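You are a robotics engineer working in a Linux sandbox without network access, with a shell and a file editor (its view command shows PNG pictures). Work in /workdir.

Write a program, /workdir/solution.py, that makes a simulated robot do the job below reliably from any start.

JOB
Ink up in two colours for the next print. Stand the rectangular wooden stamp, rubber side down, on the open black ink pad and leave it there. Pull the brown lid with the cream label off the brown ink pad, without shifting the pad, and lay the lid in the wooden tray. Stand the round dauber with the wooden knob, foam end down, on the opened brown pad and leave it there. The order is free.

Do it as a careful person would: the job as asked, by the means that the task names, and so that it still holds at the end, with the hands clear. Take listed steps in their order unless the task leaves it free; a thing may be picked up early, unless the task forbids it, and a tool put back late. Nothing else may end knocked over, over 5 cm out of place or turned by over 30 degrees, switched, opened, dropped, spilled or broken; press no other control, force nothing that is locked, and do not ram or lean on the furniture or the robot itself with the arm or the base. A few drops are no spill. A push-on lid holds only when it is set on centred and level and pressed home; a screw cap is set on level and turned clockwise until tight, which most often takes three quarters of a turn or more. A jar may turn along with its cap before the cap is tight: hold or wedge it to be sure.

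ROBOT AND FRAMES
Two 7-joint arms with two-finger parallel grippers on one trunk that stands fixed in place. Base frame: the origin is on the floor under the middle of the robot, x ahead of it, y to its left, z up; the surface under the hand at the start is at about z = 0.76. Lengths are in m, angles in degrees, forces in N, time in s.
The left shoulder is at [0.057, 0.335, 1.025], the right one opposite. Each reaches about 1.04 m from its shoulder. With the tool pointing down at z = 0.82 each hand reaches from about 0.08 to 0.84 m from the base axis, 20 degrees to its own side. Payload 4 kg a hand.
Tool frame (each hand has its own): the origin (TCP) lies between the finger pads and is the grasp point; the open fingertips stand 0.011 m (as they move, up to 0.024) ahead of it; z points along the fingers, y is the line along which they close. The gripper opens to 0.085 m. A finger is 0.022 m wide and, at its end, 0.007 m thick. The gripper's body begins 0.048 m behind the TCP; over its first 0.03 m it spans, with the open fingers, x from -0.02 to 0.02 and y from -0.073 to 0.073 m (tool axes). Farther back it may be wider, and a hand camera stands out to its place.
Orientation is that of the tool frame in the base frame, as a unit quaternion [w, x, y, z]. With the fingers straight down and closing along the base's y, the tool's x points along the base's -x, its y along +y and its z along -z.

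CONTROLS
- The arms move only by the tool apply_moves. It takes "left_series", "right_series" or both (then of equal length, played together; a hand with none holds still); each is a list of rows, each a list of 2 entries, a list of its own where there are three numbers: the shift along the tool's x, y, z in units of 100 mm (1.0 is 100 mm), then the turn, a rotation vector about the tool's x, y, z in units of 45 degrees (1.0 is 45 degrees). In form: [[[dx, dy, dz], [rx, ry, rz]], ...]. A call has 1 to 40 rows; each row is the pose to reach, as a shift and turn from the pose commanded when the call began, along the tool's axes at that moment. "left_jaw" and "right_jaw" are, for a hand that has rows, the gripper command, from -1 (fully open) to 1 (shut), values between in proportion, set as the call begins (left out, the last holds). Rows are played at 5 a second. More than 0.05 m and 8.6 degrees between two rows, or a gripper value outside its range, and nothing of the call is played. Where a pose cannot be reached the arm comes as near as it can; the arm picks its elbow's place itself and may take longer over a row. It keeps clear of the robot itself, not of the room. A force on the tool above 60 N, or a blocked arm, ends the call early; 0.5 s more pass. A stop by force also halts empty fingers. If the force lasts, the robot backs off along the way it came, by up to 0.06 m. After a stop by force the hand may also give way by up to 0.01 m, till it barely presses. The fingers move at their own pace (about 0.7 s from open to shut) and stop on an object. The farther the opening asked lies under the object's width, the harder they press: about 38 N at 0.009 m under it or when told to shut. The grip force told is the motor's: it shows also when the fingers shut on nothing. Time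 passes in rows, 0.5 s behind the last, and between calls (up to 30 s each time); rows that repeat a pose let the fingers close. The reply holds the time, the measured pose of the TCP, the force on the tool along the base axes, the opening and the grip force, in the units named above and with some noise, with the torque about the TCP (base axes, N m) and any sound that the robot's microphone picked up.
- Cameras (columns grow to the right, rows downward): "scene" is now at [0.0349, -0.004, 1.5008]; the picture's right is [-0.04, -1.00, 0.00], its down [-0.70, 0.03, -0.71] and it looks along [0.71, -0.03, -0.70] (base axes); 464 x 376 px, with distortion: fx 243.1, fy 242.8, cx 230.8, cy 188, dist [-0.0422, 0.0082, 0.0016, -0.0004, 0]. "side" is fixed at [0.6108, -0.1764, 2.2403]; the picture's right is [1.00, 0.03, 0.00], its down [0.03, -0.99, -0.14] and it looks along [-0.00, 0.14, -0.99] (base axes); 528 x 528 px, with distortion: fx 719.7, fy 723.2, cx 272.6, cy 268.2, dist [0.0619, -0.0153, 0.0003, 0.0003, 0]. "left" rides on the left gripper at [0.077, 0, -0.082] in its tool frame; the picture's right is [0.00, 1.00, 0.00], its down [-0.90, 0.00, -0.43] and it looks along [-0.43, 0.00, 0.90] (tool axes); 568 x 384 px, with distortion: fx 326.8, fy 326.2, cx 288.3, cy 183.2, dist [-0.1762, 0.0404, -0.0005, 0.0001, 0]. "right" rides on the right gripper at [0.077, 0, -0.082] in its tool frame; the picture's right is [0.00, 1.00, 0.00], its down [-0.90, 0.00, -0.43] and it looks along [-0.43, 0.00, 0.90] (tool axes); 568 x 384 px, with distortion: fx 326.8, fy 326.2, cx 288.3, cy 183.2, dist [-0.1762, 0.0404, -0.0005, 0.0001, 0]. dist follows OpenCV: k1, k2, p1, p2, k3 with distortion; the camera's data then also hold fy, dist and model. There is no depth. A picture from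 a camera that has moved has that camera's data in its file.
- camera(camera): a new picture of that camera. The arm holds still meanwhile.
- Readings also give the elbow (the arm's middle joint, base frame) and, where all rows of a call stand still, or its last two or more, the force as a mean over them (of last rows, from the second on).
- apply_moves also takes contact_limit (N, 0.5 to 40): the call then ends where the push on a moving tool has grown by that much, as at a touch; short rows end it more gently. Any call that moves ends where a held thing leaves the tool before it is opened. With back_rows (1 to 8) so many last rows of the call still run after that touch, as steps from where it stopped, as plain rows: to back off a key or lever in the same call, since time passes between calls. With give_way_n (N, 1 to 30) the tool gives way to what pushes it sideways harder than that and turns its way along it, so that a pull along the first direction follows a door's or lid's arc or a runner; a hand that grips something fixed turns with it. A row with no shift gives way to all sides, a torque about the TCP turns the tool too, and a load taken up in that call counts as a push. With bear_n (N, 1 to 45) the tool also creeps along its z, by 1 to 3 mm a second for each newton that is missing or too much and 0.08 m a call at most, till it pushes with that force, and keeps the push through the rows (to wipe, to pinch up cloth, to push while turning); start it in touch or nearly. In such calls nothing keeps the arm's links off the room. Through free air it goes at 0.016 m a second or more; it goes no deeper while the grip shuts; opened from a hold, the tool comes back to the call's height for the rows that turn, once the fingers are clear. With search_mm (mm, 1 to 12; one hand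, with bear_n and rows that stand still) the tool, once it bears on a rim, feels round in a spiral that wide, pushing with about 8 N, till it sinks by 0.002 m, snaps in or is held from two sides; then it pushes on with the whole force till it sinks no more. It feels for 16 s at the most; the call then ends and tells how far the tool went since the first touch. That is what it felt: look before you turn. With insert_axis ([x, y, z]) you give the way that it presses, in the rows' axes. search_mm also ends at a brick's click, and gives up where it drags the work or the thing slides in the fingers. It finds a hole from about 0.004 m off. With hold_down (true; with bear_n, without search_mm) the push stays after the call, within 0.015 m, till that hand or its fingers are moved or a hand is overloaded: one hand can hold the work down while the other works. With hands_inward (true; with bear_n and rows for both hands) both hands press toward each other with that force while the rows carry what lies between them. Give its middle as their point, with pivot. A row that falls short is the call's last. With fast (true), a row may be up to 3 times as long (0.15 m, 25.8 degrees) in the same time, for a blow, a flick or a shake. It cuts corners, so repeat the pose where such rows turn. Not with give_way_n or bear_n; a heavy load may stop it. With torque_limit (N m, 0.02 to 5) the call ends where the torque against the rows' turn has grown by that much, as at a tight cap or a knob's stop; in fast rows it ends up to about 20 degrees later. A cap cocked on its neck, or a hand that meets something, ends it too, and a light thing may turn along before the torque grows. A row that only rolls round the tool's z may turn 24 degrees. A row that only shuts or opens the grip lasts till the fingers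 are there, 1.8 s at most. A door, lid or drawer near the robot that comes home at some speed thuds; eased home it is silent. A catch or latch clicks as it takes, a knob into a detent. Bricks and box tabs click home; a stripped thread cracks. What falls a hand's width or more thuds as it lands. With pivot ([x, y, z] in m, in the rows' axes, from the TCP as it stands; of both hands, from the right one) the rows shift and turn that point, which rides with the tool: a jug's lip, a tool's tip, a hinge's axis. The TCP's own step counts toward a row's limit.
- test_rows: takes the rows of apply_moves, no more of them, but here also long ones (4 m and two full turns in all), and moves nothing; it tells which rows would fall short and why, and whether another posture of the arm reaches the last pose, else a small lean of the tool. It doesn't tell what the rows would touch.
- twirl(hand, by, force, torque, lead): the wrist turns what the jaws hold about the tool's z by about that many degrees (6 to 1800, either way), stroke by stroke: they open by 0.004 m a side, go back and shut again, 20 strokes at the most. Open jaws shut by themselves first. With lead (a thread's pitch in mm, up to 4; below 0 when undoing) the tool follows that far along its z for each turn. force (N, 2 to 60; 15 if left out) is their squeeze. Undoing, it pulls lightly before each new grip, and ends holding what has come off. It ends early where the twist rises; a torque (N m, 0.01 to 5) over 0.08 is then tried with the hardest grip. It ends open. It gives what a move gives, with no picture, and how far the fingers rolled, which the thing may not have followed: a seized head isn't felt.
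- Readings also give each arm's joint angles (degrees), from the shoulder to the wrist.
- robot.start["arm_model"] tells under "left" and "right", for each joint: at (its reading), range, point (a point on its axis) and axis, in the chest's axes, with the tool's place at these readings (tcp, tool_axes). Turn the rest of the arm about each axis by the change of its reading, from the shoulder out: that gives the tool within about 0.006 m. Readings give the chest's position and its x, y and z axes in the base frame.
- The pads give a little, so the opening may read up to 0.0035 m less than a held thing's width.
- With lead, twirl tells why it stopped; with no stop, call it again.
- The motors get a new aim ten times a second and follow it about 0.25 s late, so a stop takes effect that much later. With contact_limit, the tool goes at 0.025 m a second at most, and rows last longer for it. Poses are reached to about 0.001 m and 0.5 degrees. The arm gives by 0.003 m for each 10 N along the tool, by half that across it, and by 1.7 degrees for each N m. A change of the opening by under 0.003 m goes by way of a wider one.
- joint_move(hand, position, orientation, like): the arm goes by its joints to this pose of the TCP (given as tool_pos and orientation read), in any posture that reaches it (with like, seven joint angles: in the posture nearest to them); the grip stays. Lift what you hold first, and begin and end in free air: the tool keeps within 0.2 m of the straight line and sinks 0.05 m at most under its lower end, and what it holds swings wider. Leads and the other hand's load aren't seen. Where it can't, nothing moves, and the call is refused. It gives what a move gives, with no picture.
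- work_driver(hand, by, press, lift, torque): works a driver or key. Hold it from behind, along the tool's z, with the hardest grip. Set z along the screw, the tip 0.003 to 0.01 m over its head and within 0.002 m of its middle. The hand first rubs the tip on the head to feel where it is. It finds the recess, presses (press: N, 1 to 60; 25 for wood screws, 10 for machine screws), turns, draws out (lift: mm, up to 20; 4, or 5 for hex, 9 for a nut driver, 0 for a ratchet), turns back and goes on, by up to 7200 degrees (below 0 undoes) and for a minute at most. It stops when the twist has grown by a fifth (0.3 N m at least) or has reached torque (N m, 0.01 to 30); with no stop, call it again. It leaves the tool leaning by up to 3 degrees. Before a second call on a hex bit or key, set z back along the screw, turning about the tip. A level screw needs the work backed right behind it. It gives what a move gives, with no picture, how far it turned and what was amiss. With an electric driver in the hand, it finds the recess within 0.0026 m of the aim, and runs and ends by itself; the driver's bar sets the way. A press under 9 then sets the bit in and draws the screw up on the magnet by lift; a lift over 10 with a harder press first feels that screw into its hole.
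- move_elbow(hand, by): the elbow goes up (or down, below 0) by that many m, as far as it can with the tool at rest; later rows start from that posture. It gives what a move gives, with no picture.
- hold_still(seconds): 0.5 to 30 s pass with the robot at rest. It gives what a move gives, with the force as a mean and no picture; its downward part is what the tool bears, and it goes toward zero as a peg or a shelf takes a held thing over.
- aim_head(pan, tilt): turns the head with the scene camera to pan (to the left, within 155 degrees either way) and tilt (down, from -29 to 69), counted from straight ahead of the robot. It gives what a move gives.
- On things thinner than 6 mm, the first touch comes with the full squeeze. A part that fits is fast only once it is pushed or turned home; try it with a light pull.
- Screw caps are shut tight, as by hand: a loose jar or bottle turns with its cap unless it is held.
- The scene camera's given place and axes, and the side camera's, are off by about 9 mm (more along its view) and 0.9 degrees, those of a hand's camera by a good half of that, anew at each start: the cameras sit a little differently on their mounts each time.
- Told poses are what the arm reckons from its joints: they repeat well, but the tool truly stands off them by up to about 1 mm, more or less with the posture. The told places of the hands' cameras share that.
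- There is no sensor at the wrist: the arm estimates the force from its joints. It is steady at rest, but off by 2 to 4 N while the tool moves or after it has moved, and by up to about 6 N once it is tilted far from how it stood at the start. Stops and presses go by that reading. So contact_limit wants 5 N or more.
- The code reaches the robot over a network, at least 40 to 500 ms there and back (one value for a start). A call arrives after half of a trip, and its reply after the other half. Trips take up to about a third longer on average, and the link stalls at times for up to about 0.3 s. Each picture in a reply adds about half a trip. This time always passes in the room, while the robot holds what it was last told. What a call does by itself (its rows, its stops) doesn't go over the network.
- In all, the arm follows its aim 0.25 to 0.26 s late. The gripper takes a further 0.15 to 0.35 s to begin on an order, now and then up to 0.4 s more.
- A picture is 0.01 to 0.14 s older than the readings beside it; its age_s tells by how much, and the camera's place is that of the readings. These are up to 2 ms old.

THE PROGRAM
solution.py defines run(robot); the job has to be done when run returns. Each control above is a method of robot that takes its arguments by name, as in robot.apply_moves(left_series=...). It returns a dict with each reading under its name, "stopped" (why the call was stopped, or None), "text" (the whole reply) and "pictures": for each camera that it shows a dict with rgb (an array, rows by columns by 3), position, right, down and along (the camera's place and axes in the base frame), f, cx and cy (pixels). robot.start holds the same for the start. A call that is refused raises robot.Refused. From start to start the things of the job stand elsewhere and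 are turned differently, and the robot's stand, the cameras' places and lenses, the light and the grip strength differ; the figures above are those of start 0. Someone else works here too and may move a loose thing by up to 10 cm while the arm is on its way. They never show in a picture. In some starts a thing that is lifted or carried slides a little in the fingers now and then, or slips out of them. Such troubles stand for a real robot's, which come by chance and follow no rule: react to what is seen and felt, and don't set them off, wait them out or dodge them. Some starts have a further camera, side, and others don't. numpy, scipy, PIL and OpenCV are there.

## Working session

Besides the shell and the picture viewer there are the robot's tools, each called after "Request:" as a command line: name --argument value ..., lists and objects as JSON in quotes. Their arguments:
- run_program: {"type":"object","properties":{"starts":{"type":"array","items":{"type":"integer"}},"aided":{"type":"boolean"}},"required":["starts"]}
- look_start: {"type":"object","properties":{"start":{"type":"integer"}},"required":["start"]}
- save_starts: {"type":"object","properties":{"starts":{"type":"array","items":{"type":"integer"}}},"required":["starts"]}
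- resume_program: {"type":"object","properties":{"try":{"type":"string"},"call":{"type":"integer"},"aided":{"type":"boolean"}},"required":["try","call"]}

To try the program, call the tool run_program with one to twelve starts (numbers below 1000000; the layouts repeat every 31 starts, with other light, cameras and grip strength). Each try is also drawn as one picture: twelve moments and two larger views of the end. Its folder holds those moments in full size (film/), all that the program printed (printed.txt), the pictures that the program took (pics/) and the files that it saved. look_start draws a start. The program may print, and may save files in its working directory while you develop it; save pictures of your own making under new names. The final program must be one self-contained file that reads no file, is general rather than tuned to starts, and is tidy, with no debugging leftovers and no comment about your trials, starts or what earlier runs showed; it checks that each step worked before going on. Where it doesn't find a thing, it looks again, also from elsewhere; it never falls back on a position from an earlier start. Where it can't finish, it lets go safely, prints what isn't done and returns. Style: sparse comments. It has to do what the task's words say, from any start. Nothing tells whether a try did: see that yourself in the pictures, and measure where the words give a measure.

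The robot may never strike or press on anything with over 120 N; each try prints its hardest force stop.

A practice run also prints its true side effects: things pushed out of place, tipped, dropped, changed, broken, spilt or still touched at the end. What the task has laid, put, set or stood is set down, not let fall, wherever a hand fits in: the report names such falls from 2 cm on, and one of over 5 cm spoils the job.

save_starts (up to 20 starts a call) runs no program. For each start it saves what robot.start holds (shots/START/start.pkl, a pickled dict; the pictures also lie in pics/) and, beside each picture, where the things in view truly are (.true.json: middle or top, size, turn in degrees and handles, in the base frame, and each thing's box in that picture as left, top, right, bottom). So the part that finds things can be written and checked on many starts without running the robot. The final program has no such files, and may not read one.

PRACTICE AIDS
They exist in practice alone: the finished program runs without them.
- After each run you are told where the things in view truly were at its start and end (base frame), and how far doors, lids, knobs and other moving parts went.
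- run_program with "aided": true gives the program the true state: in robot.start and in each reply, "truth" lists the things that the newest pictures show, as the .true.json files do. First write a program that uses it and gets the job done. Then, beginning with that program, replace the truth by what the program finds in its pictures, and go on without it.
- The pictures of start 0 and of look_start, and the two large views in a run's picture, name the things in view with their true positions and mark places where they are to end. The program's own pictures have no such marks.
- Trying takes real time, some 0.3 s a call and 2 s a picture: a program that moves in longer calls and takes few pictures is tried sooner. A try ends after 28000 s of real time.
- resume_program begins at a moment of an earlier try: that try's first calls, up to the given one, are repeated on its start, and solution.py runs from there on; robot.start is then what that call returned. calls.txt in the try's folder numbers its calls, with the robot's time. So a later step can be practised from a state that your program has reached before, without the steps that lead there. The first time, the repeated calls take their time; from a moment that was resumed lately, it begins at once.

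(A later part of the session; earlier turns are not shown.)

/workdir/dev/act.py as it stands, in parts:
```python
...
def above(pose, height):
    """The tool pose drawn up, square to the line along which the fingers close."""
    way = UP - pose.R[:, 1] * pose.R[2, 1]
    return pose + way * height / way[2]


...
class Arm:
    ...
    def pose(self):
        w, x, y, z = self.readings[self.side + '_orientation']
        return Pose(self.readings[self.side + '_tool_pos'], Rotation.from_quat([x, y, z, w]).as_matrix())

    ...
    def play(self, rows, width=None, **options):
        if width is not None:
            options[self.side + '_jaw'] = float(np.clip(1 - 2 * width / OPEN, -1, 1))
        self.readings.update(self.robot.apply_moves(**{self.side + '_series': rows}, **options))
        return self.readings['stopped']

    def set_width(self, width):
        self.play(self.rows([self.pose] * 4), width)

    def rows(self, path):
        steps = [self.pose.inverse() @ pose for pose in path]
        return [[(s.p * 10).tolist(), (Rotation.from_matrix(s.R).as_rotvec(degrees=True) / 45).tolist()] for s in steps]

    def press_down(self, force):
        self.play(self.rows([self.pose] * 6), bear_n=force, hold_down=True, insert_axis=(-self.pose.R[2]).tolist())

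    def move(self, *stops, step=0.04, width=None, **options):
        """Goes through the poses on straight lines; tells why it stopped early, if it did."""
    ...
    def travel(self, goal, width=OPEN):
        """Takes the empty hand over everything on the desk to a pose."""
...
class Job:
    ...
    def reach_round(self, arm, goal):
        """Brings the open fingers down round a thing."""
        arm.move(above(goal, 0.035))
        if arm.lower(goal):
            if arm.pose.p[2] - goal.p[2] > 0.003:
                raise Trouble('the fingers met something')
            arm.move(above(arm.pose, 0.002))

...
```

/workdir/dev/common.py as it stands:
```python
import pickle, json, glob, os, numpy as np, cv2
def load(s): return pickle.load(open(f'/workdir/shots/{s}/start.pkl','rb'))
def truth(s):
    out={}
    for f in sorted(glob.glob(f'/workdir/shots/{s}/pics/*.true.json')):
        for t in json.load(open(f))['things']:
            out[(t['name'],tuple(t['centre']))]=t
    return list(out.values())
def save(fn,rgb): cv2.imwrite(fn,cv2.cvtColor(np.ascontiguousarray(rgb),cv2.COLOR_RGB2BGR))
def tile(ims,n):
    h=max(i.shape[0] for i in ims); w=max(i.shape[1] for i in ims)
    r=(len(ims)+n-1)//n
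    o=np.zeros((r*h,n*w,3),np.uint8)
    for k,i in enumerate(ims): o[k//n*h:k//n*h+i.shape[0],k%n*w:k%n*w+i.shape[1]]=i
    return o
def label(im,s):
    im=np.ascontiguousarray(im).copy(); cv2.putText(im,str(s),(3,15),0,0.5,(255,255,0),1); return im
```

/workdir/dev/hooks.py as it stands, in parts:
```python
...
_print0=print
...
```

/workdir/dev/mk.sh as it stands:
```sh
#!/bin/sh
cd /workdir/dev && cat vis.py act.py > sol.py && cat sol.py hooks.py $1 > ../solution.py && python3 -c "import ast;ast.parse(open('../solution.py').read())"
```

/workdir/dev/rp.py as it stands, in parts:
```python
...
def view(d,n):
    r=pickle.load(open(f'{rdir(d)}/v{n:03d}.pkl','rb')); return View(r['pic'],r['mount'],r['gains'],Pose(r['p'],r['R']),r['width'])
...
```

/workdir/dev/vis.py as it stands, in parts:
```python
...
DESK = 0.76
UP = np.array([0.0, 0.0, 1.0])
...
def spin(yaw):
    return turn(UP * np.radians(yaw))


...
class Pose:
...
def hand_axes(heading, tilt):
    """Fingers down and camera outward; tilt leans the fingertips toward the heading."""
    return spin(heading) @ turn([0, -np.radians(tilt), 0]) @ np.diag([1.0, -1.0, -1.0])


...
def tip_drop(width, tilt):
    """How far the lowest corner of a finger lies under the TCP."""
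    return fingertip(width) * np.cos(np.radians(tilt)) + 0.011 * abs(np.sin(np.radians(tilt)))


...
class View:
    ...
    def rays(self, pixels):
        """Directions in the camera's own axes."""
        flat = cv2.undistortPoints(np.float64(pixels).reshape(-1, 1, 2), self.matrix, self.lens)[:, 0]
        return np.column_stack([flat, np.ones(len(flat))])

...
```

View /workdir/dev/sheet.png

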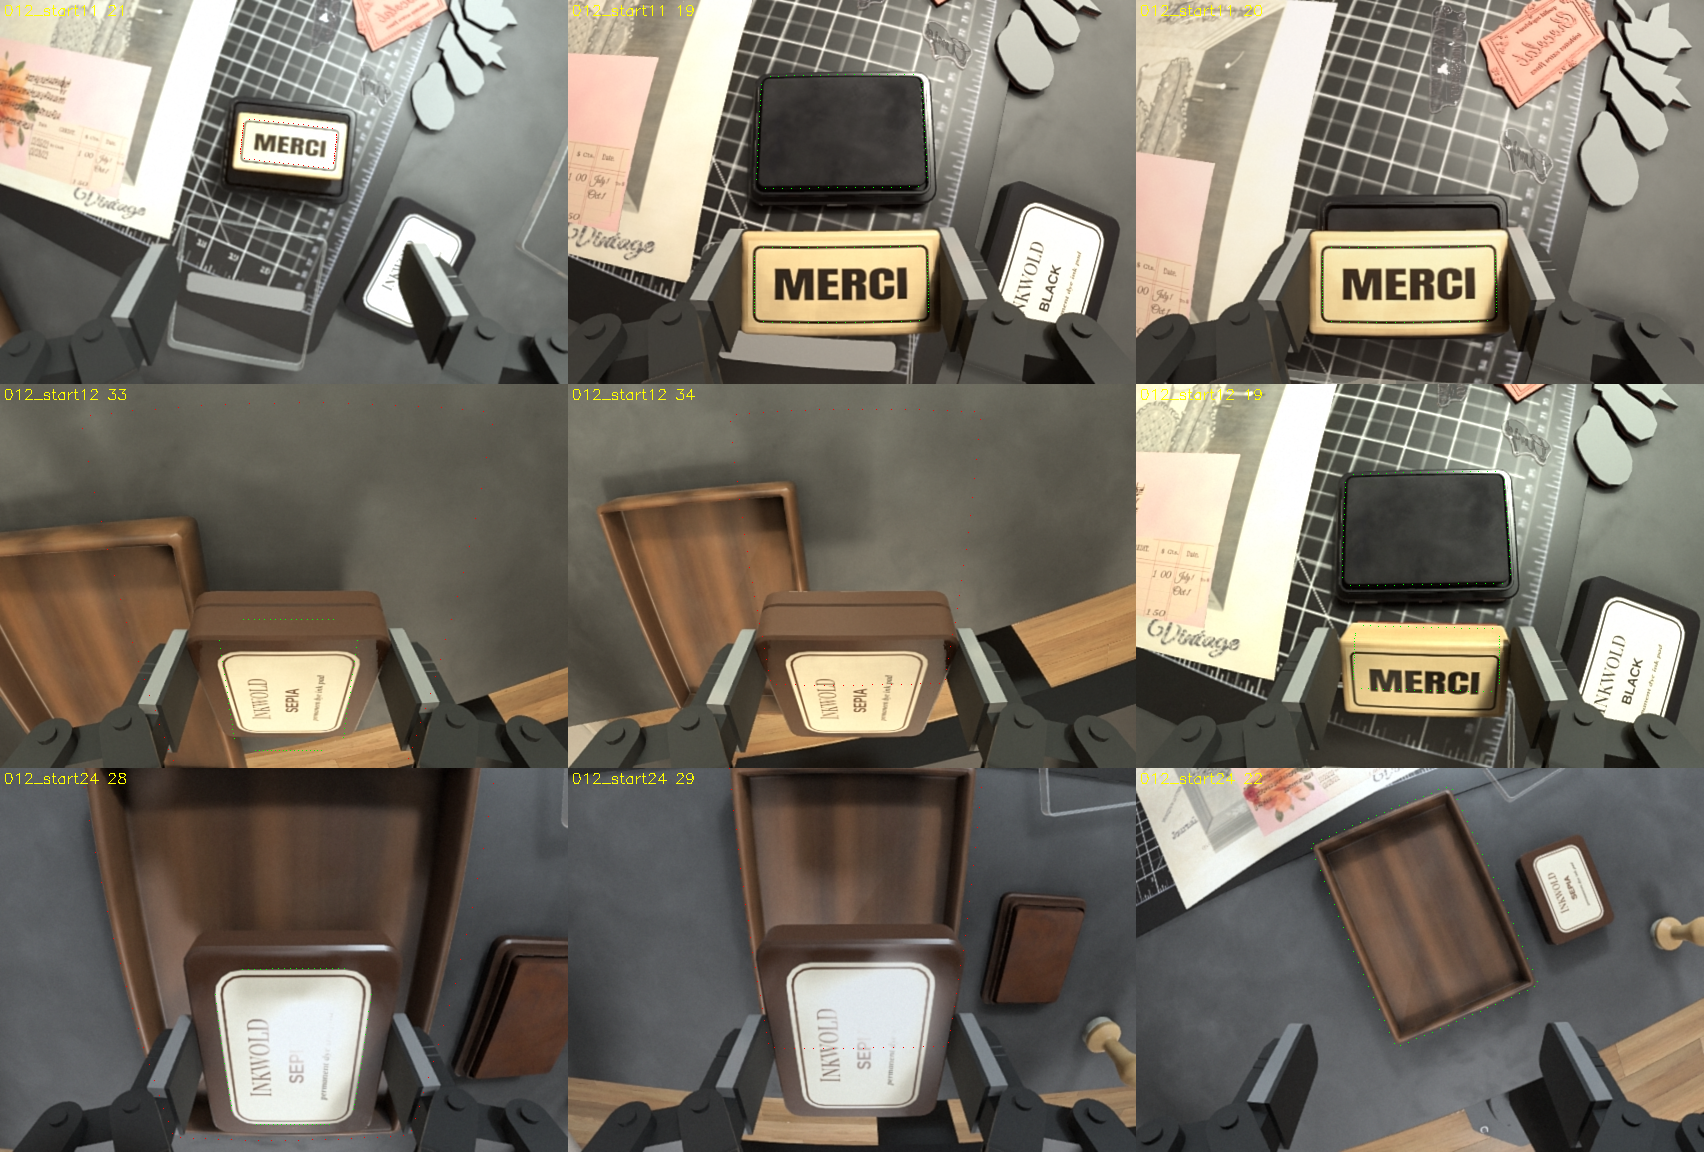

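```bash
cd /workdir/dev; grep -n "" ../runs/012_start12/log.txt | sed -n '/SPOT 28 lid/,/SPOT 34/p' | sed 's/np.float64//g; s/\([0-9]\.[0-9]\{4\}\)[0-9]*/\1/g' | cut -c1-190; python3 rp.py 3 1 012_start12:27,28,29,30,31,32; ls ../runs/012_start12 | grep -v pkl
```

```text
103:SPOT 28 lid True [0.5392, 0.0005, 0.7687] y-0.3 l0.0 [1.0, 1.0] look_close<locate<place
104:GRIPS right [-0.037, 0.0, 0.0194] y0.0 l120.0 (0.068, 0.079, (4.4122)) [0.028, 0.0, 0.0195] y0.0 l180.0 (0.068, 0.079, (3.0808))
105:  travel<park<pull_lid l t174 [0.4813, 0.4214, 1.0188] y0 t20 F[0.0, -1.2, -2.7] w0.0853 g0.1 q[-24, 6, -8, 109, -7, 46, 20]  
106:  pull_lid<place<work r t175 [0.4813, -0.4209, 1.0188] y0 t20 F[-2.4, -0.7, 0.8] w0.0853 g0.1 q[-45, 8, -32, 108, -1, 45, 14]  
107:  swing r t181 [0.4871, 0.001, 0.9294] y-1 t60 F[-0.9, 0.7, 2.6] w0.0853 g0.0 q[60, 35, -6, 121, -80, -56, 28]  
108:  pull_lid<place<work r t183 [0.4922, 0.0004, 0.8386] y0 t60 F[-2.9, -0.8, 2.4] w0.0792 g0.0 q[60, 49, -4, 122, -69, -59, 12]  
109:SPOT 29 lid True [0.5407, 0.0015, 0.7682] y-0.0 l0.0 [1.0, 1.0] confirm<pull_lid<place
110:  reach_round<pull_lid<place r t184 [0.5038, 0.0008, 0.8151] y-0 t60 F[-1.9, 0.4, 1.4] w0.0792 g0.2 q[59, 53, -4, 120, -66, -59, 10]  
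111:  lower<reach_round<pull_lid r t187 [0.5034, 0.0014, 0.7799] y0 t60 F[-2.9, 0.0, 2.9] w0.0792 g0.0 q[59, 58, -3, 119, -63, -61, 5]  
112:SPOT 30 lid True [0.5422, 0.002, 0.7672] y0.2 l0.0 [0.83, 0.82] confirm<pull_lid<place
113:  set_width<pull_lid<place r t189 [0.5036, 0.0014, 0.7791] y0 t60 F[-3.0, 0.3, 2.6] w0.0692 g8.1 q[59, 58, -3, 119, -63, -61, 5]  
114:  travel<pull_lid<place l t193 [0.5713, 0.0029, 0.8459] y0 t0 F[0.0, -1.0, -1.2] w0.0792 g0.0 q[27, 51, -12, 65, 11, 64, -40]  
115:SPOT 31 lid True [0.5402, 0.0016, 0.7671] y-0.4 l0.0 [1.0, 1.0] confirm<grasp<pull_lid
116:  reach_round<grasp<pull_lid l t194 [0.5681, 0.0009, 0.8221] y-1 t0 F[-0.3, -1.5, -1.1] w0.0792 g0.1 q[27, 53, -12, 66, 11, 62, -39]  
117:  lower<reach_round<grasp l t196 [0.5687, 0.0014, 0.7866] y-0 t0 F[0.2, -0.2, 2.1] w0.0792 g0.0 q[27, 55, -12, 69, 12, 57, -40]  
118:  set_width<grasp<pull_lid l t198 [0.5686, 0.0014, 0.7868] y-0 t0 F[-0.2, -1.2, 1.8] w0.0692 g20.7 q[27, 55, -12, 69, 12, 57, -40]  
119:LOAD 32 lid True [-0.0289, -0.0004, 0.0204] [0.5398, 0.0021, 0.7663] y-0.4 l0.8 [0.75]
120:  press_down<pull_lid<place r t200 [0.5042, 0.0019, 0.7777] y0 t60 F[-3.7, -2.7, 10.5] w0.0688 g9.9 q[60, 59, -3, 118, -63, -61, 4]  
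121:  pull_lid<place<work l t201 [0.5685, 0.0022, 0.7872] y-0 t0 F[3.4, -0.5, -4.0] w0.0692 g20.5 q[27, 55, -12, 69, 12, 57, -40]  
122:  pull_lid<place<work l t202 [0.568, 0.0023, 0.7891] y-0 t1 F[0.8, 0.8, -7.2] w0.0692 g20.1 q[28, 55, -11, 69, 12, 57, -40]  
123:  pull_lid<place<work l t203 [0.5684, 0.0015, 0.793] y-0 t1 F[-0.3, 1.5, -6.3] w0.0688 g20.3 q[28, 54, -11, 69, 12, 57, -40]  
124:  pull_lid<place<work l t204 [0.5683, 0.0018, 0.7962] y-0 t1 F[-0.2, 0.6, -7.2] w0.0688 g20.9 q[28, 54, -11, 69, 12, 58, -40]  
125:  pull_lid<place<work l t205 [0.5679, 0.0016, 0.7989] y-0 t1 F[-0.7, -0.3, -8.0] w0.0688 g20.6 q[28, 54, -12, 69, 12, 58, -40]  
126:  pull_lid<place<work l t206 [0.5674, 0.0019, 0.8024] y-0 t1 F[-0.8, 0.3, -9.1] w0.0688 g20.7 q[27, 54, -12, 69, 12, 58, -40]  
127:  pull_lid<place<work l t207 [0.5678, 0.002, 0.8047] y-0 t1 F[-1.9, -0.7, -9.5] w0.0688 g20.1 q[27, 54, -12, 69, 11, 58, -40]  
128:  pull_lid<place<work l t208 [0.5673, 0.0016, 0.8089] y-0 t0 F[-1.9, -1.0, -12.2] w0.0688 g20.4 q[27, 53, -12, 69, 11, 59, -40]  
129:  pull_lid<place<work r t210 [0.5037, 0.0017, 0.7794] y0 t60 F[-1.7, -0.7, 0.2] w0.0788 g0.1 q[60, 58, -3, 119, -63, -61, 4]  
130:  set_width<pull_lid<place r t212 [0.5037, 0.0017, 0.7794] y0 t60 F[-1.0, -0.3, 0.3] w0.0788 g0.0 q[60, 58, -3, 119, -63, -61, 4]  
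131:  pull_lid<place<work l t212 [0.569, 0.0022, 0.8166] y-0 t0 F[0.7, -2.1, -0.7] w0.0688 g20.9 q[27, 53, -12, 68, 11, 60, -40]  
132:  pull_lid<place<work r t215 [0.4636, 0.0024, 0.9298] y-0 t60 F[-2.7, -1.3, 0.7] w0.0788 g0.1 q[64, 34, -5, 123, -82, -56, 27]  
133:  carry<deliver<place l t216 [0.5695, 0.002, 0.82] y-0 t0 F[0.1, -0.9, -2.7] w0.0688 g21.2 q[27, 53, -12, 68, 11, 60, -39]  
134:  carry<deliver<place l t218 [0.4897, 0.1418, 0.8193] y-19 t1 F[-0.4, -0.5, -0.4] w0.0688 g20.6 q[12, 39, -18, 99, 17, 45, -20]  
135:LOAD 33 lid True [-0.0256, -0.0002, 0.0298] [0.4655, 0.1506, 0.7896] y-19.2 l16.8 [1.0]
136:SPOT 33 tray False [0.4721, 0.1479, 0.76] y-18.8 l0.0 [0.07, 0.0, 0.07, 0.14, 0.19, 0.12] deliver<place<work
137:  deliver<place<work l t220 [0.4897, 0.1417, 0.8989] y-19 t1 F[-1.0, -0.7, -1.4] w0.0688 g20.5 q[10, 32, -20, 94, 14, 57, -17]  
138:SPOT 34 tray False [0.4721, 0.1479, 0.76] y-18.8 l0.0 [0.0, 0.18, 0.0, 0.25, 0.42, 0.32] deliver<place<work
calls.txt
film
film.png
log.txt
pics
printed.txt
solution.py
```

View /workdir/dev/sheet.png

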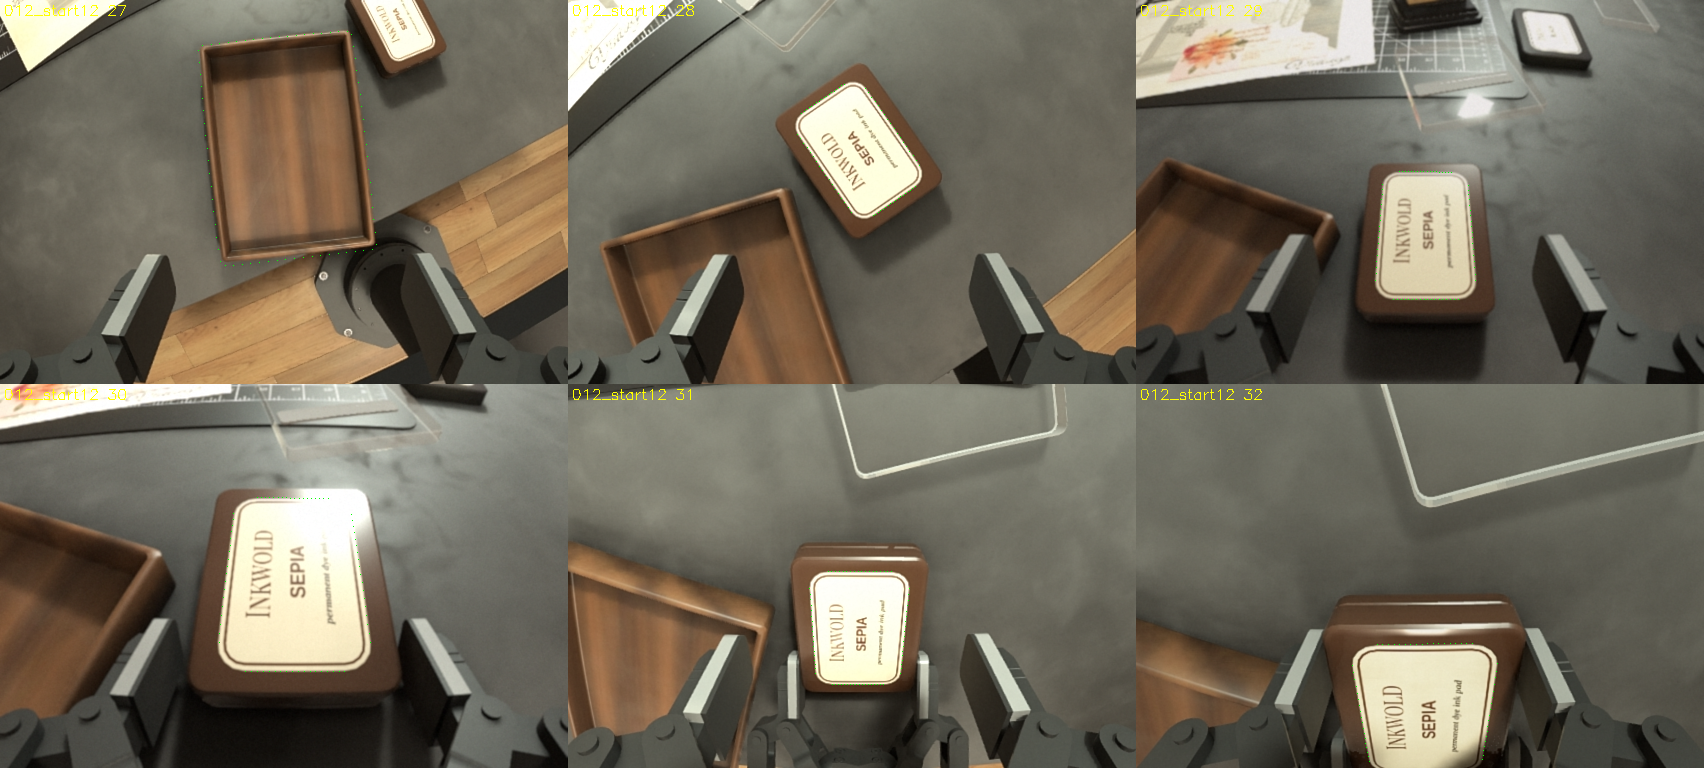

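```bash
cd /workdir/dev; python3 - <<'E'
from rp import *
v=view('012_start12',31); im=v.picture['rgb']
a=cv2.resize(im[230:384,150:450],None,fx=3.5,fy=3.5,interpolation=cv2.INTER_CUBIC)
a=(255*(a/255)**0.6).astype(np.uint8)
b=view('012_start12',33).picture['rgb'][190:344,150:450]
b=cv2.resize(b,None,fx=2,fy=2,interpolation=cv2.INTER_CUBIC)
c=np.zeros((a.shape[0],b.shape[1],3),np.uint8); c[:b.shape[0]]=b
save('sheet.png',np.hstack([a,c]))
E
for r in 009_start5 010_start5 011_start5 012_start2 012_start24 012_start11; do echo == $r; grep -E "pull_lid|press_down|x1|run" ../runs/$r/log.txt | grep -E "^  (press_down|pull_lid|run|set_width)" | head -14 | sed -E 's/q\[[^]]*\]//; s/<[a-z_<>]*//' | cut -c1-130; done; cat x1.py
```

```text
== 009_start5
  pull_lid r t167 [0.4819, -0.4207, 1.0207] y0 t20 F[2.0, 0.2, 1.1] w0.0851 g0.0   
  pull_lid r t174 [0.5433, 0.0006, 0.8396] y0 t60 F[2.5, 0.7, 0.4] w0.0792 g0.0   
  set_width r t180 [0.5551, -0.0014, 0.7795] y0 t60 F[4.4, 5.4, 1.7] w0.0688 g13.2   
  set_width l t190 [0.5954, 0.0, 0.7883] y0 t0 F[-0.2, 0.8, 2.7] w0.0691 g44.9   
  pull_lid l t192 [0.5951, 0.0008, 0.7912] y0 t0 F[1.5, -0.2, -5.7] w0.0691 g44.2   
  pull_lid l t193 [0.596, 0.0005, 0.7956] y0 t0 F[2.5, 1.5, -10.9] w0.0691 g44.9   ['heard: pop']
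  set_width r t197 [0.5556, -0.0021, 0.7902] y0 t61 F[2.1, 1.4, 2.0] w0.0796 g0.1   
  pull_lid l t198 [0.5959, -0.0001, 0.818] y0 t0 F[0.6, 0.4, 0.2] w0.0691 g44.7   
  pull_lid r t201 [0.5174, -0.0013, 0.9306] y-0 t60 F[0.7, 1.5, 2.0] w0.0796 g0.1   
== 010_start5
  run l t192 [0.5952, 0.0007, 0.7887] y1 t0 F[0.2, -0.4, -0.2] w0.0691 g44.8   
  run l t193 [0.5953, 0.0003, 0.7904] y0 t0 F[1.0, -0.3, -4.7] w0.0691 g44.5   
  run l t194 [0.5955, 0.0002, 0.791] y0 t0 F[1.1, -0.7, -5.6] w0.0691 g44.7   
  run l t195 [0.5958, 0.0003, 0.7928] y0 t0 F[1.7, 0.1, -7.8] w0.0691 g44.6   
  run l t197 [0.5959, 0.0004, 0.7943] y0 t1 F[1.8, 0.2, -9.5] w0.0691 g44.3   
  run l t198 [0.5959, 0.0009, 0.7954] y0 t1 F[3.2, 0.2, -11.0] w0.0691 g44.4   
  run l t199 [0.596, 0.0007, 0.7976] y0 t1 F[3.2, 0.3, -11.9] w0.0691 g44.5   
  run l t201 [0.5955, 0.0007, 0.7995] y0 t1 F[3.4, 0.9, -12.2] w0.0691 g44.3   
  run l t202 [0.5958, 0.0007, 0.8013] y0 t1 F[2.7, 0.9, -12.1] w0.0691 g44.3   
  set_width r t206 [0.5564, -0.0012, 0.7908] y-0 t61 F[2.3, 2.4, 0.5] w0.0796 g0.1   
== 011_start5
  run r t192 [0.5561, -0.0005, 0.7776] y0 t61 F[-0.9, 0.7, 14.0] w0.0688 g13.2   
  run l t193 [0.5957, 0.0011, 0.7884] y0 t0 F[4.1, 0.8, -2.1] w0.0691 g44.5   
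  run l t195 [0.5957, 0.0012, 0.7884] y0 t0 F[4.1, 1.0, -6.0] w0.0691 g44.0   
  run l t196 [0.595, 0.0021, 0.7887] y1 t0 F[5.2, 0.2, -9.9] w0.0691 g44.5   
  run l t197 [0.5942, 0.0021, 0.7916] y1 t0 F[3.6, 0.7, -9.6] w0.0691 g44.5   ['heard: pop']
  run l t199 [0.5936, 0.0023, 0.7933] y1 t0 F[2.9, 0.6, -11.3] w0.0691 g44.2   
  run l t200 [0.595, 0.0012, 0.7996] y0 t0 F[1.6, 1.7, -13.4] w0.0691 g44.3   
  set_width r t202 [0.5597, -0.0035, 0.7758] y-0 t61 F[4.1, -1.2, 11.9] w0.0792 g0.9   
== 012_start2
  pull_lid r t165 [0.5393, -0.0779, 0.9406] y28 t25 F[-1.0, -1.4, 2.0] w0.0852 g0.0   
  pull_lid r t173 [0.5427, -0.051, 0.8389] y-0 t60 F[0.1, -0.7, 2.6] w0.0792 g0.1   
  set_width r t179 [0.5532, -0.0498, 0.7799] y-0 t60 F[-1.7, -0.3, 3.2] w0.0688 g4.5   
  set_width r t180 [0.5531, -0.0498, 0.78] y-0 t60 F[-1.8, 0.6, 3.8] w0.0688 g10.8   
  set_width l t190 [0.5939, -0.049, 0.7873] y-0 t0 F[0.4, 0.9, 3.0] w0.0688 g19.2   
  press_down r t192 [0.5535, -0.0496, 0.7794] y-0 t61 F[-1.6, -2.2, 12.2] w0.0688 g11.7   
  pull_lid l t193 [0.5942, -0.0484, 0.7873] y-0 t0 F[2.8, 0.5, -4.2] w0.0688 g19.9   
  pull_lid l t194 [0.5942, -0.0477, 0.7873] y-0 t0 F[3.7, 0.9, -8.0] w0.0688 g19.9   
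  pull_lid l t195 [0.5935, -0.0476, 0.7898] y-0 t0 F[3.7, 0.9, -10.8] w0.0688 g19.5   
  pull_lid l t196 [0.5942, -0.0486, 0.7945] y-0 t0 F[2.9, 1.1, -10.6] w0.0688 g19.5   
  pull_lid l t197 [0.5943, -0.0486, 0.7989] y-0 t0 F[1.5, 1.8, -8.6] w0.0688 g19.4   ['heard: pop']
  pull_lid r t199 [0.5533, -0.0491, 0.7839] y1 t60 F[-1.5, -0.3, 2.7] w0.0796 g0.1   
  set_width r t200 [0.5533, -0.0491, 0.7838] y1 t60 F[-1.3, -0.4, 2.5] w0.0796 g0.0   
  pull_lid l t201 [0.594, -0.0488, 0.8176] y-0 t0 F[0.7, 0.1, -1.4] w0.0688 g19.7   
== 012_start24
  pull_lid r t162 [0.4807, -0.42, 1.0232] y0 t20 F[1.4, -2.0, 0.1] w0.0851 g0.1   
  pull_lid r t170 [0.4923, 0.0007, 0.8392] y-1 t60 F[1.0, -4.1, 0.7] w0.079 g0.0   
  set_width r t178 [0.5046, 0.0012, 0.7811] y-1 t60 F[1.1, -2.8, 4.2] w0.0688 g9.5   
  set_width l t190 [0.5455, 0.0004, 0.7883] y-0 t0 F[-0.5, 0.6, 0.8] w0.0688 g23.6   
  press_down r t192 [0.5049, 0.0007, 0.7804] y-2 t60 F[-2.4, -4.9, 10.6] w0.0692 g9.7   
  pull_lid l t194 [0.5456, 0.0008, 0.7884] y-0 t0 F[1.4, 0.1, -4.7] w0.0688 g23.6   
  pull_lid l t195 [0.5452, 0.0015, 0.7907] y-0 t1 F[-0.4, 1.5, -9.5] w0.0688 g23.6   
  pull_lid l t197 [0.5455, 0.0009, 0.7952] y-0 t0 F[1.1, 2.4, -6.1] w0.0688 g23.9   ['heard: pop']
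  pull_lid r t199 [0.5045, 0.001, 0.7835] y-1 t60 F[-0.1, -3.2, 0.4] w0.0787 g0.1   
  set_width r t200 [0.5046, 0.001, 0.7836] y-1 t60 F[0.3, -3.1, 1.0] w0.0787 g0.0   
  pull_lid l t202 [0.5454, 0.0001, 0.8187] y-0 t0 F[-0.9, 2.2, 0.3] w0.0688 g24.0   
  pull_lid r t205 [0.4641, 0.0014, 0.9334] y-1 t60 F[-1.3, -3.5, 0.3] w0.0787 g0.0   
  pull_lid r t252 [0.4799, -0.4198, 1.0202] y0 t20 F[1.3, -1.9, 0.0] w0.0787 g0.0   
  pull_lid r t260 [0.4936, 0.0003, 0.8394] y-0 t60 F[0.0, -5.0, 0.9] w0.0749 g0.0   
== 012_start11
  pull_lid r t596 [0.4807, -0.4199, 1.0204] y0 t20 F[0.2, -0.3, -0.1] w0.0853 g0.0   
  pull_lid r t604 [0.4937, 0.0008, 0.8393] y-0 t60 F[-1.0, -1.1, -0.5] w0.079 g0.1   
  set_width r t610 [0.5046, -0.0004, 0.7791] y-0 t60 F[0.1, -1.1, 0.0] w0.0688 g8.2   
  set_width l t620 [0.5453, 0.0005, 0.787] y-1 t0 F[0.4, 0.7, 3.5] w0.0691 g28.3   
  press_down r t622 [0.505, 0.0, 0.7777] y-0 t61 F[-1.0, -4.4, 11.9] w0.0688 g8.8   
  pull_lid l t623 [0.5452, 0.0007, 0.7872] y-0 t0 F[4.0, -0.6, -2.3] w0.0691 g28.8   
  pull_lid l t624 [0.5449, 0.0011, 0.7874] y-0 t0 F[4.0, -0.5, -6.2] w0.0691 g28.5   
  pull_lid l t625 [0.5444, 0.0014, 0.7943] y-1 t0 F[1.3, 3.2, -4.8] w0.0691 g29.0   ['heard: pop']
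  pull_lid r t627 [0.5044, -0.0001, 0.7802] y-0 t60 F[-0.5, -0.6, -0.9] w0.0787 g0.0   
  set_width r t628 [0.5044, -0.0001, 0.7801] y-0 t60 F[-0.7, -0.5, -1.0] w0.0787 g0.0   
  pull_lid l t630 [0.5448, 0.0015, 0.8167] y-1 t0 F[0.1, 1.0, -1.4] w0.0691 g28.4   
  pull_lid r t633 [0.4656, 0.0004, 0.9306] y-0 t60 F[-0.2, -1.7, -0.4] w0.0787 g0.0   
  set_width l t1919 [0.4595, 0.1952, 0.8751] y-19 t24 F[-0.1, 1.6, -0.8] w0.0853 g0.2   

def run(robot):
    job=Job(robot); L,R=job.arms
    def st(tag):
        c=robot.camera(camera='right'); T=c['truth']; g={t['name']:t for t in T if t['centre'][0]<0.7}
        r=L.readings; f=lambda n:(g[n]['centre'],g[n]['tilt']) if n in g else None
        _print0(tag,r['clock'],'L',r['left_tool_pos'][2],r['left_ft_force'][2],'R',r['right_tool_pos'],r['right_ft_force'],r['right_width'],r['right_grasp_force'],'pad',f('sepia ink pad'),'lid',f('ink pad lid'),'POP' if 'pop' in r['text'] else '','cPOP' if 'pop' in c['text'] else '',r['stopped'] or '')
    R.play([[[0,0,0],[0,0,0]]]*6,bear_n=15,hold_down=True,insert_axis=(-R.pose.R[2]).tolist()); _print0([l for l in R.readings['text'].split('\n') if not l.startswith(('left','right','chest'))])
    st('0')
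    for k in range(6):
        L.play([[[0,0,-0.03],[0,0,0]]]*2); st(k+1)
    R.set_width(0.079); st('open')
```

View /workdir/dev/sheet.png

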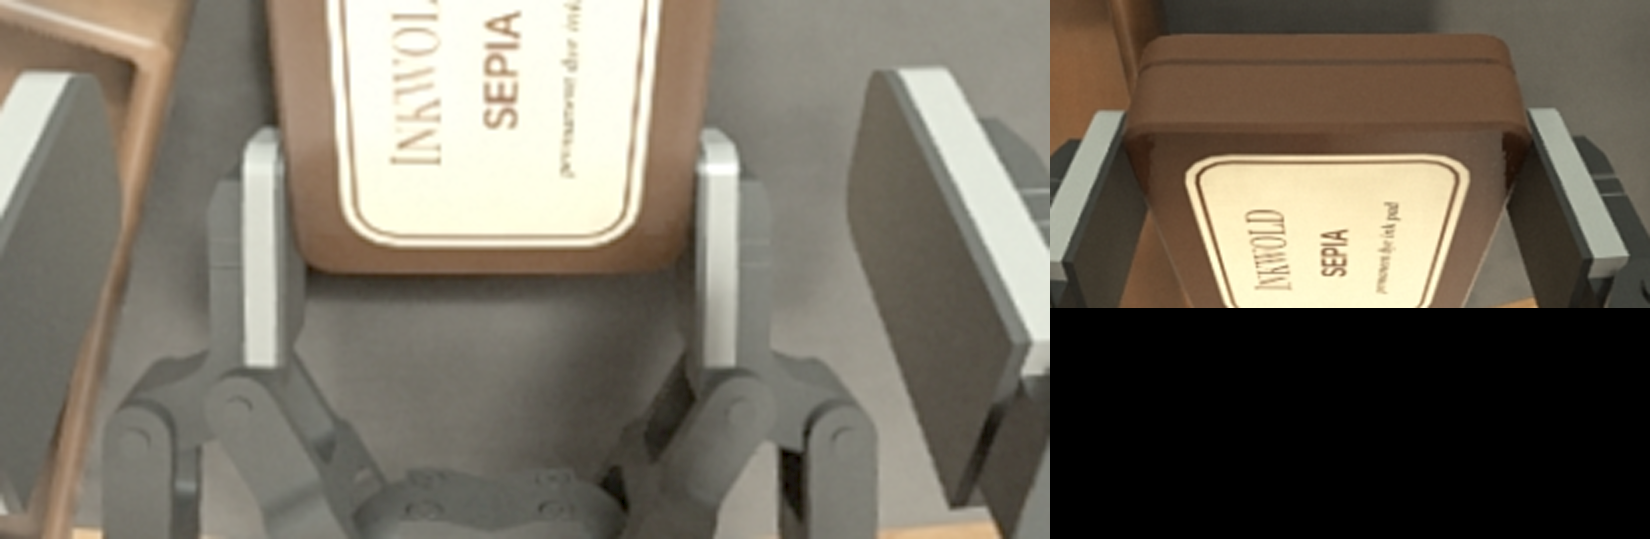

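```bash
cd /workdir/dev; grep -nE "^ *(8[0-9]|9[0-9]|10[0-9]|11[0-2])\b" ../runs/012_start12/calls.txt | cut -c1-110; cat > x2.py <<'E'

HOLD_X, PULL_X, SQ, PRESS = -0.037, 0.028, 0.0, 12
def run(robot):
    job=Job(robot); L,R=job.arms
    def tr():
        T=robot.camera(camera='right')['truth']; return {t['name']:t for t in T if t['centre'][0]<0.7}
    def st(tag):
        g=tr(); r=L.readings; f=lambda n:(g[n]['centre'],g[n]['tilt']) if n in g else None
        _print0(tag,'L',r['left_tool_pos'][2],r['left_ft_force'][2],'R',r['right_tool_pos'][2],r['right_ft_force'][2],r['right_grasp_force'],'pad',f('sepia ink pad'),'lid',f('ink pad lid'),'POP' if 'pop' in r['text'] else '',r['stopped'] or '')
    pad=Pose(np.append(tr()['ink pad lid']['centre'][:2],DESK))
    hold=pad@Pose((HOLD_X,0,0.0013+tip_drop(0.067,60)),hand_axes(0,60))
    pull=pad@Pose((PULL_X,0,0.0104+tip_drop(0.067,0)),hand_axes(0,0))
    R.move(above(hold,0.04),width=0.077); job.reach_round(R,hold); R.set_width(SQ)
    L.travel(above(pull,0.06),0.079); job.reach_round(L,pull); L.set_width(0)
    st('g'); R.press_down(PRESS); st('p')
    for k in range(8):
        L.play(L.rows([L.pose+UP*0.003]*2)); st(k+1)
        if 'pop' in L.readings['text']: break
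    R.set_width(0.079); st('open')
E
./mk.sh x2.py
```

```text
80:80 148.8 s apply_moves
81:81 150.2 s apply_moves
82:82 152.0 s apply_moves
83:83 156.8 s apply_moves
84:84 160.6 s apply_moves
85:85 160.7 s camera
86:86 165.0 s apply_moves
87:87 167.6 s apply_moves
88:88 167.7 s camera
89:89 170.0 s apply_moves
90:90 170.1 s camera
91:91 174.2 s apply_moves
92:92 175.2 s apply_moves
93:93 181.1 s joint_move
94:94 183.0 s apply_moves
95:95 183.1 s camera
96:96 184.2 s apply_moves
97:97 186.6 s apply_moves
98:98 186.7 s camera
99:99 188.9 s apply_moves
100:100 192.9 s apply_moves
101:101 193.0 s camera
102:102 194.1 s apply_moves
103:103 196.5 s apply_moves
104:104 198.3 s apply_moves
105:105 198.4 s camera
106:106 200.3 s apply_moves
107:107 201.3 s apply_moves
108:108 202.3 s apply_moves
109:109 203.3 s apply_moves
110:110 204.4 s apply_moves
111:111 205.4 s apply_moves
112:112 206.4 s apply_moves
```

Request:
resume_program --try "012_start12" --call 95 --aided true

```text
start 12: the program ran to its end; ended at 213 s after 30 calls; force stops 0; side effects: sepia pad was pushed out of place; sepia pad/cap is still touched; picture: runs/013_start12/film.png
truly, at the start (base frame, m): wooden stamp middle [0.765, 0.183, 0.776], turned -90.0 degrees; black ink pad middle [0.809, -0.009, 0.771], turned -74.0 degrees; sepia ink pad middle [0.54, 0.0, 0.768], turned 0.0 degrees; tray for finished cards middle [0.474, 0.148, 0.772], turned -18.0 degrees; ink dauber middle [0.465, -0.326, 0.795], turned -43.0 degrees; ink pad lid middle [0.54, 0.0, 0.775], turned 0.0 degrees; white tag middle [0.69, -0.46, 0.76], turned -96.0 degrees; ink pad lid middle [0.764, -0.128, 0.766], turned -4.0 degrees; square acrylic block middle [0.702, -0.021, 0.77], turned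 -77.0 degrees; long lettering stamp middle [0.702, -0.021, 0.764], turned 103.0 degrees; heat tool switch middle [0.81, -0.471, 0.82], slid to 0.0 (shut 0.0, open 0.012); heat tool middle [0.81, -0.458, 0.788], turned -90.0 degrees
truly, at the end (base frame, m): wooden stamp middle [0.81, -0.01, 0.792], turned -73.0 degrees; black ink pad middle [0.81, -0.009, 0.771], turned -74.0 degrees; sepia ink pad middle [0.543, 0.0, 0.783], turned 0.0 degrees; tray for finished cards middle [0.474, 0.148, 0.772], turned -18.0 degrees; ink dauber middle [0.465, -0.326, 0.795], turned -43.0 degrees; ink pad lid middle [0.541, 0.0, 0.789], turned 0.0 degrees; square acrylic block middle [0.685, -0.034, 0.77], turned -75.0 degrees; long lettering stamp middle [0.685, -0.034, 0.764], turned 105.0 degrees; ink pad lid middle [0.764, -0.128, 0.766], turned -4.0 degrees; pink ledger card middle [0.767, 0.184, 0.763], turned -81.0 degrees; small monogram stamp middle [0.878, -0.049, 0.764], turned -106.0 degrees; scrap paper sheet middle [0.805, 0.223, 0.763], its own corners [[0.671, 0.369, 0.763], [0.715, 0.046, 0.763], [0.939, 0.076, 0.763], [0.895, 0.399, 0.763]], 100% lying open; grey pear stamp middle [0.89, -0.095, 0.765], turned -90.0 degrees; postcard lettering stamp middle [0.921, 0.004, 0.764], turned -165.0 degrees; grey key stamp middle [0.926, -0.106, 0.764], turned -90.0 degrees; pink label stamp middle [0.947, -0.046, 0.765], turned 147.0 degrees
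truly, parts that move: heat tool switch slides from 0 (shut) to 12 (open) mm: 0 at the start, 0 to 0 on the way, 0 at the end
g L 0.7879 -0.2 R 0.7788 2.0 20.8 pad ([0.54, 0.0, 0.768], 0) lid ([0.54, 0.0, 0.775], 0)  
p L 0.7879 -0.5 R 0.7785 10.5 20.9 pad ([0.541, 0.0, 0.768], 0) lid ([0.54, 0.0, 0.775], 0)  
1 L 0.7881 -2.6 R 0.7786 11.5 21.0 pad ([0.54, 0.001, 0.769], 0) lid ([0.54, 0.001, 0.775], 0)  
2 L 0.7884 -5.7 R 0.7786 13.0 20.3 pad ([0.54, 0.001, 0.769], 0) lid ([0.54, 0.001, 0.775], 0)  
3 L 0.7904 -8.6 R 0.779 12.6 20.9 pad ([0.54, 0.001, 0.77], 2) lid ([0.54, 0.001, 0.776], 2)  
4 L 0.7935 -8.4 R 0.7796 10.8 20.9 pad ([0.54, 0.002, 0.772], 4) lid ([0.54, 0.002, 0.778], 4)  
5 L 0.7963 -9.8 R 0.7801 12.6 20.8 pad ([0.54, 0.002, 0.773], 6) lid ([0.54, 0.002, 0.779], 6)  
6 L 0.7991 -10.5 R 0.7807 13.5 20.9 pad ([0.541, 0.001, 0.775], 9) lid ([0.54, 0.001, 0.781], 9)  
7 L 0.8047 -10.8 R 0.7815 12.3 20.7 pad ([0.542, 0.001, 0.778], 12) lid ([0.541, 0.001, 0.784], 12)  
8 L 0.8071 -12.4 R 0.7819 13.6 20.4 pad ([0.543, 0.0, 0.779], 14) lid ([0.541, 0.0, 0.785], 14)  
open L 0.8114 0.5 R 0.7761 5.3 0.2 pad ([0.543, 0.0, 0.783], 14) lid ([0.541, 0.0, 0.789], 14)
```

```bash
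cd /workdir/dev; grep -n joint_move ../runs/012_start2/calls.txt | head -5; cat > x2.py <<'E'

VARIANTS=[(-0.037,-0.003,0.0,14),(-0.037,-0.003,0.065,14),(-0.025,0.009,0.0,20),(-0.012,0.022,0.0,22),(-0.043,-0.008,0.0,14)]
def run(robot):
    job=Job(robot); L,R=job.arms
    def tr():
        T=robot.camera(camera='right')['truth']; return {t['name']:t for t in T if t['centre'][0]<0.7}
    for HOLD_X,PULL_X,SQ,PRESS in VARIANTS:
        g0=tr(); p0=np.array(g0['sepia ink pad']['centre']); out=[]
        def st():
            g=tr(); r=L.readings; d=(np.array(g['sepia ink pad']['centre'])-p0)*1000
            out.append(f"F{-r['left_ft_force'][2]:.0f}/R{r['right_ft_force'][2]:.0f} d{d[0]:.0f},{d[1]:.0f},{d[2]:.0f} t{g['sepia ink pad']['tilt']} gap{(g['ink pad lid']['centre'][2]-g['sepia ink pad']['centre'][2])*1000:.0f}"+(' POP' if 'pop' in r['text'] else ''))
        pad=Pose(np.append(p0[:2],DESK),spin(g0['sepia ink pad'].get('turn',0) if 0 else 0))
        hold=pad@Pose((HOLD_X,0,0.0013+tip_drop(0.067,60)),hand_axes(0,60))
        pull=pad@Pose((PULL_X,0,0.0104+tip_drop(0.067,0)),hand_axes(0,0))
        R.move(above(hold,0.04),width=0.079); job.reach_round(R,hold); R.set_width(SQ)
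        L.travel(above(pull,0.06),0.079); job.reach_round(L,pull); L.set_width(0)
        R.press_down(PRESS); start=L.pose; sq=R.squeeze
        for k in range(8):
            L.play(L.rows([L.pose+UP*0.003]*2)); st()
            if 'pop' in L.readings['text']: break
        R.move(R.pose+UP*0.009,step=0.003,width=0.079); R.set_width(0.079); st()
        _print0((HOLD_X,PULL_X,sq,PRESS),' | '.join(out))
        R.move(above(hold,0.015)-np.array([0.03,0,0]))
        t=tr()['sepia ink pad']['centre']; l=tr()['ink pad lid']['centre']
        goal=start+np.array([t[0]-l[0],t[1]-l[1],0])+(L.pose.p-start.p)*(1,1,0)
        L.move(goal+UP*0.012); L.move(goal-UP*0.012,step=0.002,contact_limit=20); _print0('  seat',[x for x in L.readings['text'].split('\n') if 'heard' in x],tr()['ink pad lid']['centre'],tr()['sepia ink pad']['centre'])
        L.move(L.pose+UP*0.004,width=0.08); L.set_width(0.08); L.move(L.pose+UP*0.08)
E
./mk.sh x2.py; grep -nE "^ *(8[6-9]|9[0-5])\b" ../runs/012_start2/calls.txt
```

```text
2:2 8.2 s joint_move
4:4 16.1 s joint_move
83:83 170.8 s joint_move
122:122 233.6 s joint_move
212:212 367.1 s joint_move
86:86 173.8 s apply_moves
87:87 176.2 s apply_moves
88:88 176.3 s camera
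89:89 178.6 s apply_moves
90:90 180.4 s apply_moves
91:91 184.6 s apply_moves
92:92 184.7 s camera
93:93 185.7 s apply_moves
94:94 188.1 s apply_moves
95:95 189.9 s apply_moves
```

Request:
resume_program --try "012_start2" --call 85 --aided true

```text
start 2: the program ran to its end; ended at 335 s after 151 calls; force stops 0; side effects: none; picture: runs/014_start2/film.png
truly, at the start (base frame, m): wooden stamp middle [0.816, 0.133, 0.776], turned -90.0 degrees; black ink pad middle [0.872, -0.062, 0.771], turned -97.0 degrees; sepia ink pad middle [0.59, -0.05, 0.768], turned 0.0 degrees; tray for finished cards middle [0.517, 0.241, 0.772], turned -128.0 degrees; ink dauber middle [0.715, -0.396, 0.795], turned 92.0 degrees; ink pad lid middle [0.59, -0.05, 0.775], turned 0.0 degrees; pink ledger card middle [0.816, 0.133, 0.763], turned -82.0 degrees; square acrylic block middle [0.752, -0.072, 0.77], turned -77.0 degrees; long lettering stamp middle [0.752, -0.072, 0.764], turned 103.0 degrees; scrap paper sheet middle [0.856, 0.172, 0.763], its own corners [[0.722, 0.319, 0.763], [0.765, -0.004, 0.763], [0.989, 0.026, 0.763], [0.946, 0.349, 0.763]], 100% lying open; ink pad lid middle [0.814, -0.178, 0.766], turned -4.0 degrees
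truly, at the end (base frame, m): wooden stamp middle [0.872, -0.065, 0.792], turned -97.0 degrees; black ink pad middle [0.873, -0.062, 0.771], turned -97.0 degrees; sepia ink pad middle [0.597, -0.05, 0.768], turned 0.0 degrees; tray for finished cards middle [0.517, 0.241, 0.772], turned -128.0 degrees; ink dauber middle [0.715, -0.396, 0.795], turned 92.0 degrees; ink pad lid middle [0.597, -0.05, 0.775], turned 0.0 degrees; square acrylic block middle [0.752, -0.072, 0.77], turned -77.0 degrees; long lettering stamp middle [0.752, -0.072, 0.764], turned 103.0 degrees; ink pad lid middle [0.814, -0.178, 0.766], turned -4.0 degrees; pink ledger card middle [0.815, 0.133, 0.763], turned -82.0 degrees; small monogram stamp middle [0.928, -0.099, 0.764], turned -106.0 degrees; scrap paper sheet middle [0.856, 0.172, 0.763], its own corners [[0.722, 0.319, 0.763], [0.765, -0.004, 0.763], [0.989, 0.026, 0.763], [0.946, 0.349, 0.763]], 100% lying open; grey pear stamp middle [0.94, -0.145, 0.765], turned -90.0 degrees; postcard lettering stamp middle [0.971, -0.047, 0.764], turned -165.0 degrees; grey key stamp middle [0.976, -0.156, 0.764], turned -90.0 degrees; pink label stamp middle [0.997, -0.096, 0.765], turned 147.0 degrees
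truly, parts that move: heat tool switch slides from 0 (shut) to 12 (open) mm: 0 at the start, 0 to 0 on the way, 0 at the end
(-0.037, -0.003, 19.7, 14) F3/R15 d0,0,0 t0 gap7 | F8/R13 d0,1,1 t0 gap6 | F11/R13 d0,1,1 t0 gap7 POP | F-1/R3 d-1,1,0 t0 gap15
  seat ['heard: snap'] [0.59, -0.049, 0.775] [0.59, -0.049, 0.768]
(-0.037, -0.003, 8.7, 14) F2/R14 d0,0,1 t0 gap6 | F6/R13 d0,0,1 t0 gap6 | F5/R14 d-1,1,0 t0 gap11 POP | F1/R3 d-1,1,0 t0 gap15
  seat ['heard: snap'] [0.591, -0.05, 0.775] [0.591, -0.05, 0.768]
(-0.025, 0.009, 19.3, 20) F4/R20 d1,0,1 t0 gap6 | F6/R20 d0,0,1 t0 gap6 | F10/R19 d0,1,0 t0 gap8 POP | F0/R4 d-1,1,0 t0 gap15
  seat ['heard: snap'] [0.592, -0.05, 0.775] [0.592, -0.05, 0.768]
(-0.012, 0.022, 20.1, 22) F4/R24 d1,0,1 t0 gap6 | F7/R22 d1,0,1 t0 gap6 | F11/R21 d1,1,1 t0 gap6 | F10/R21 d1,1,0 t0 gap9 POP | F1/R5 d0,1,0 t0 gap17
  seat ['heard: snap'] [0.594, -0.051, 0.775] [0.594, -0.051, 0.768]
(-0.043, -0.008, 19.3, 14) F4/R15 d1,0,1 t0 gap6 | F8/R16 d1,1,1 t0 gap6 | F11/R13 d1,1,1 t1 gap7 | F13/R14 d1,1,3 t2 gap6 | F13/R15 d1,2,2 t1 gap10 POP | F-0/R3 d1,2,0 t0 gap22
  seat ['heard: snap'] [0.597, -0.05, 0.775] [0.597, -0.05, 0.768]
```

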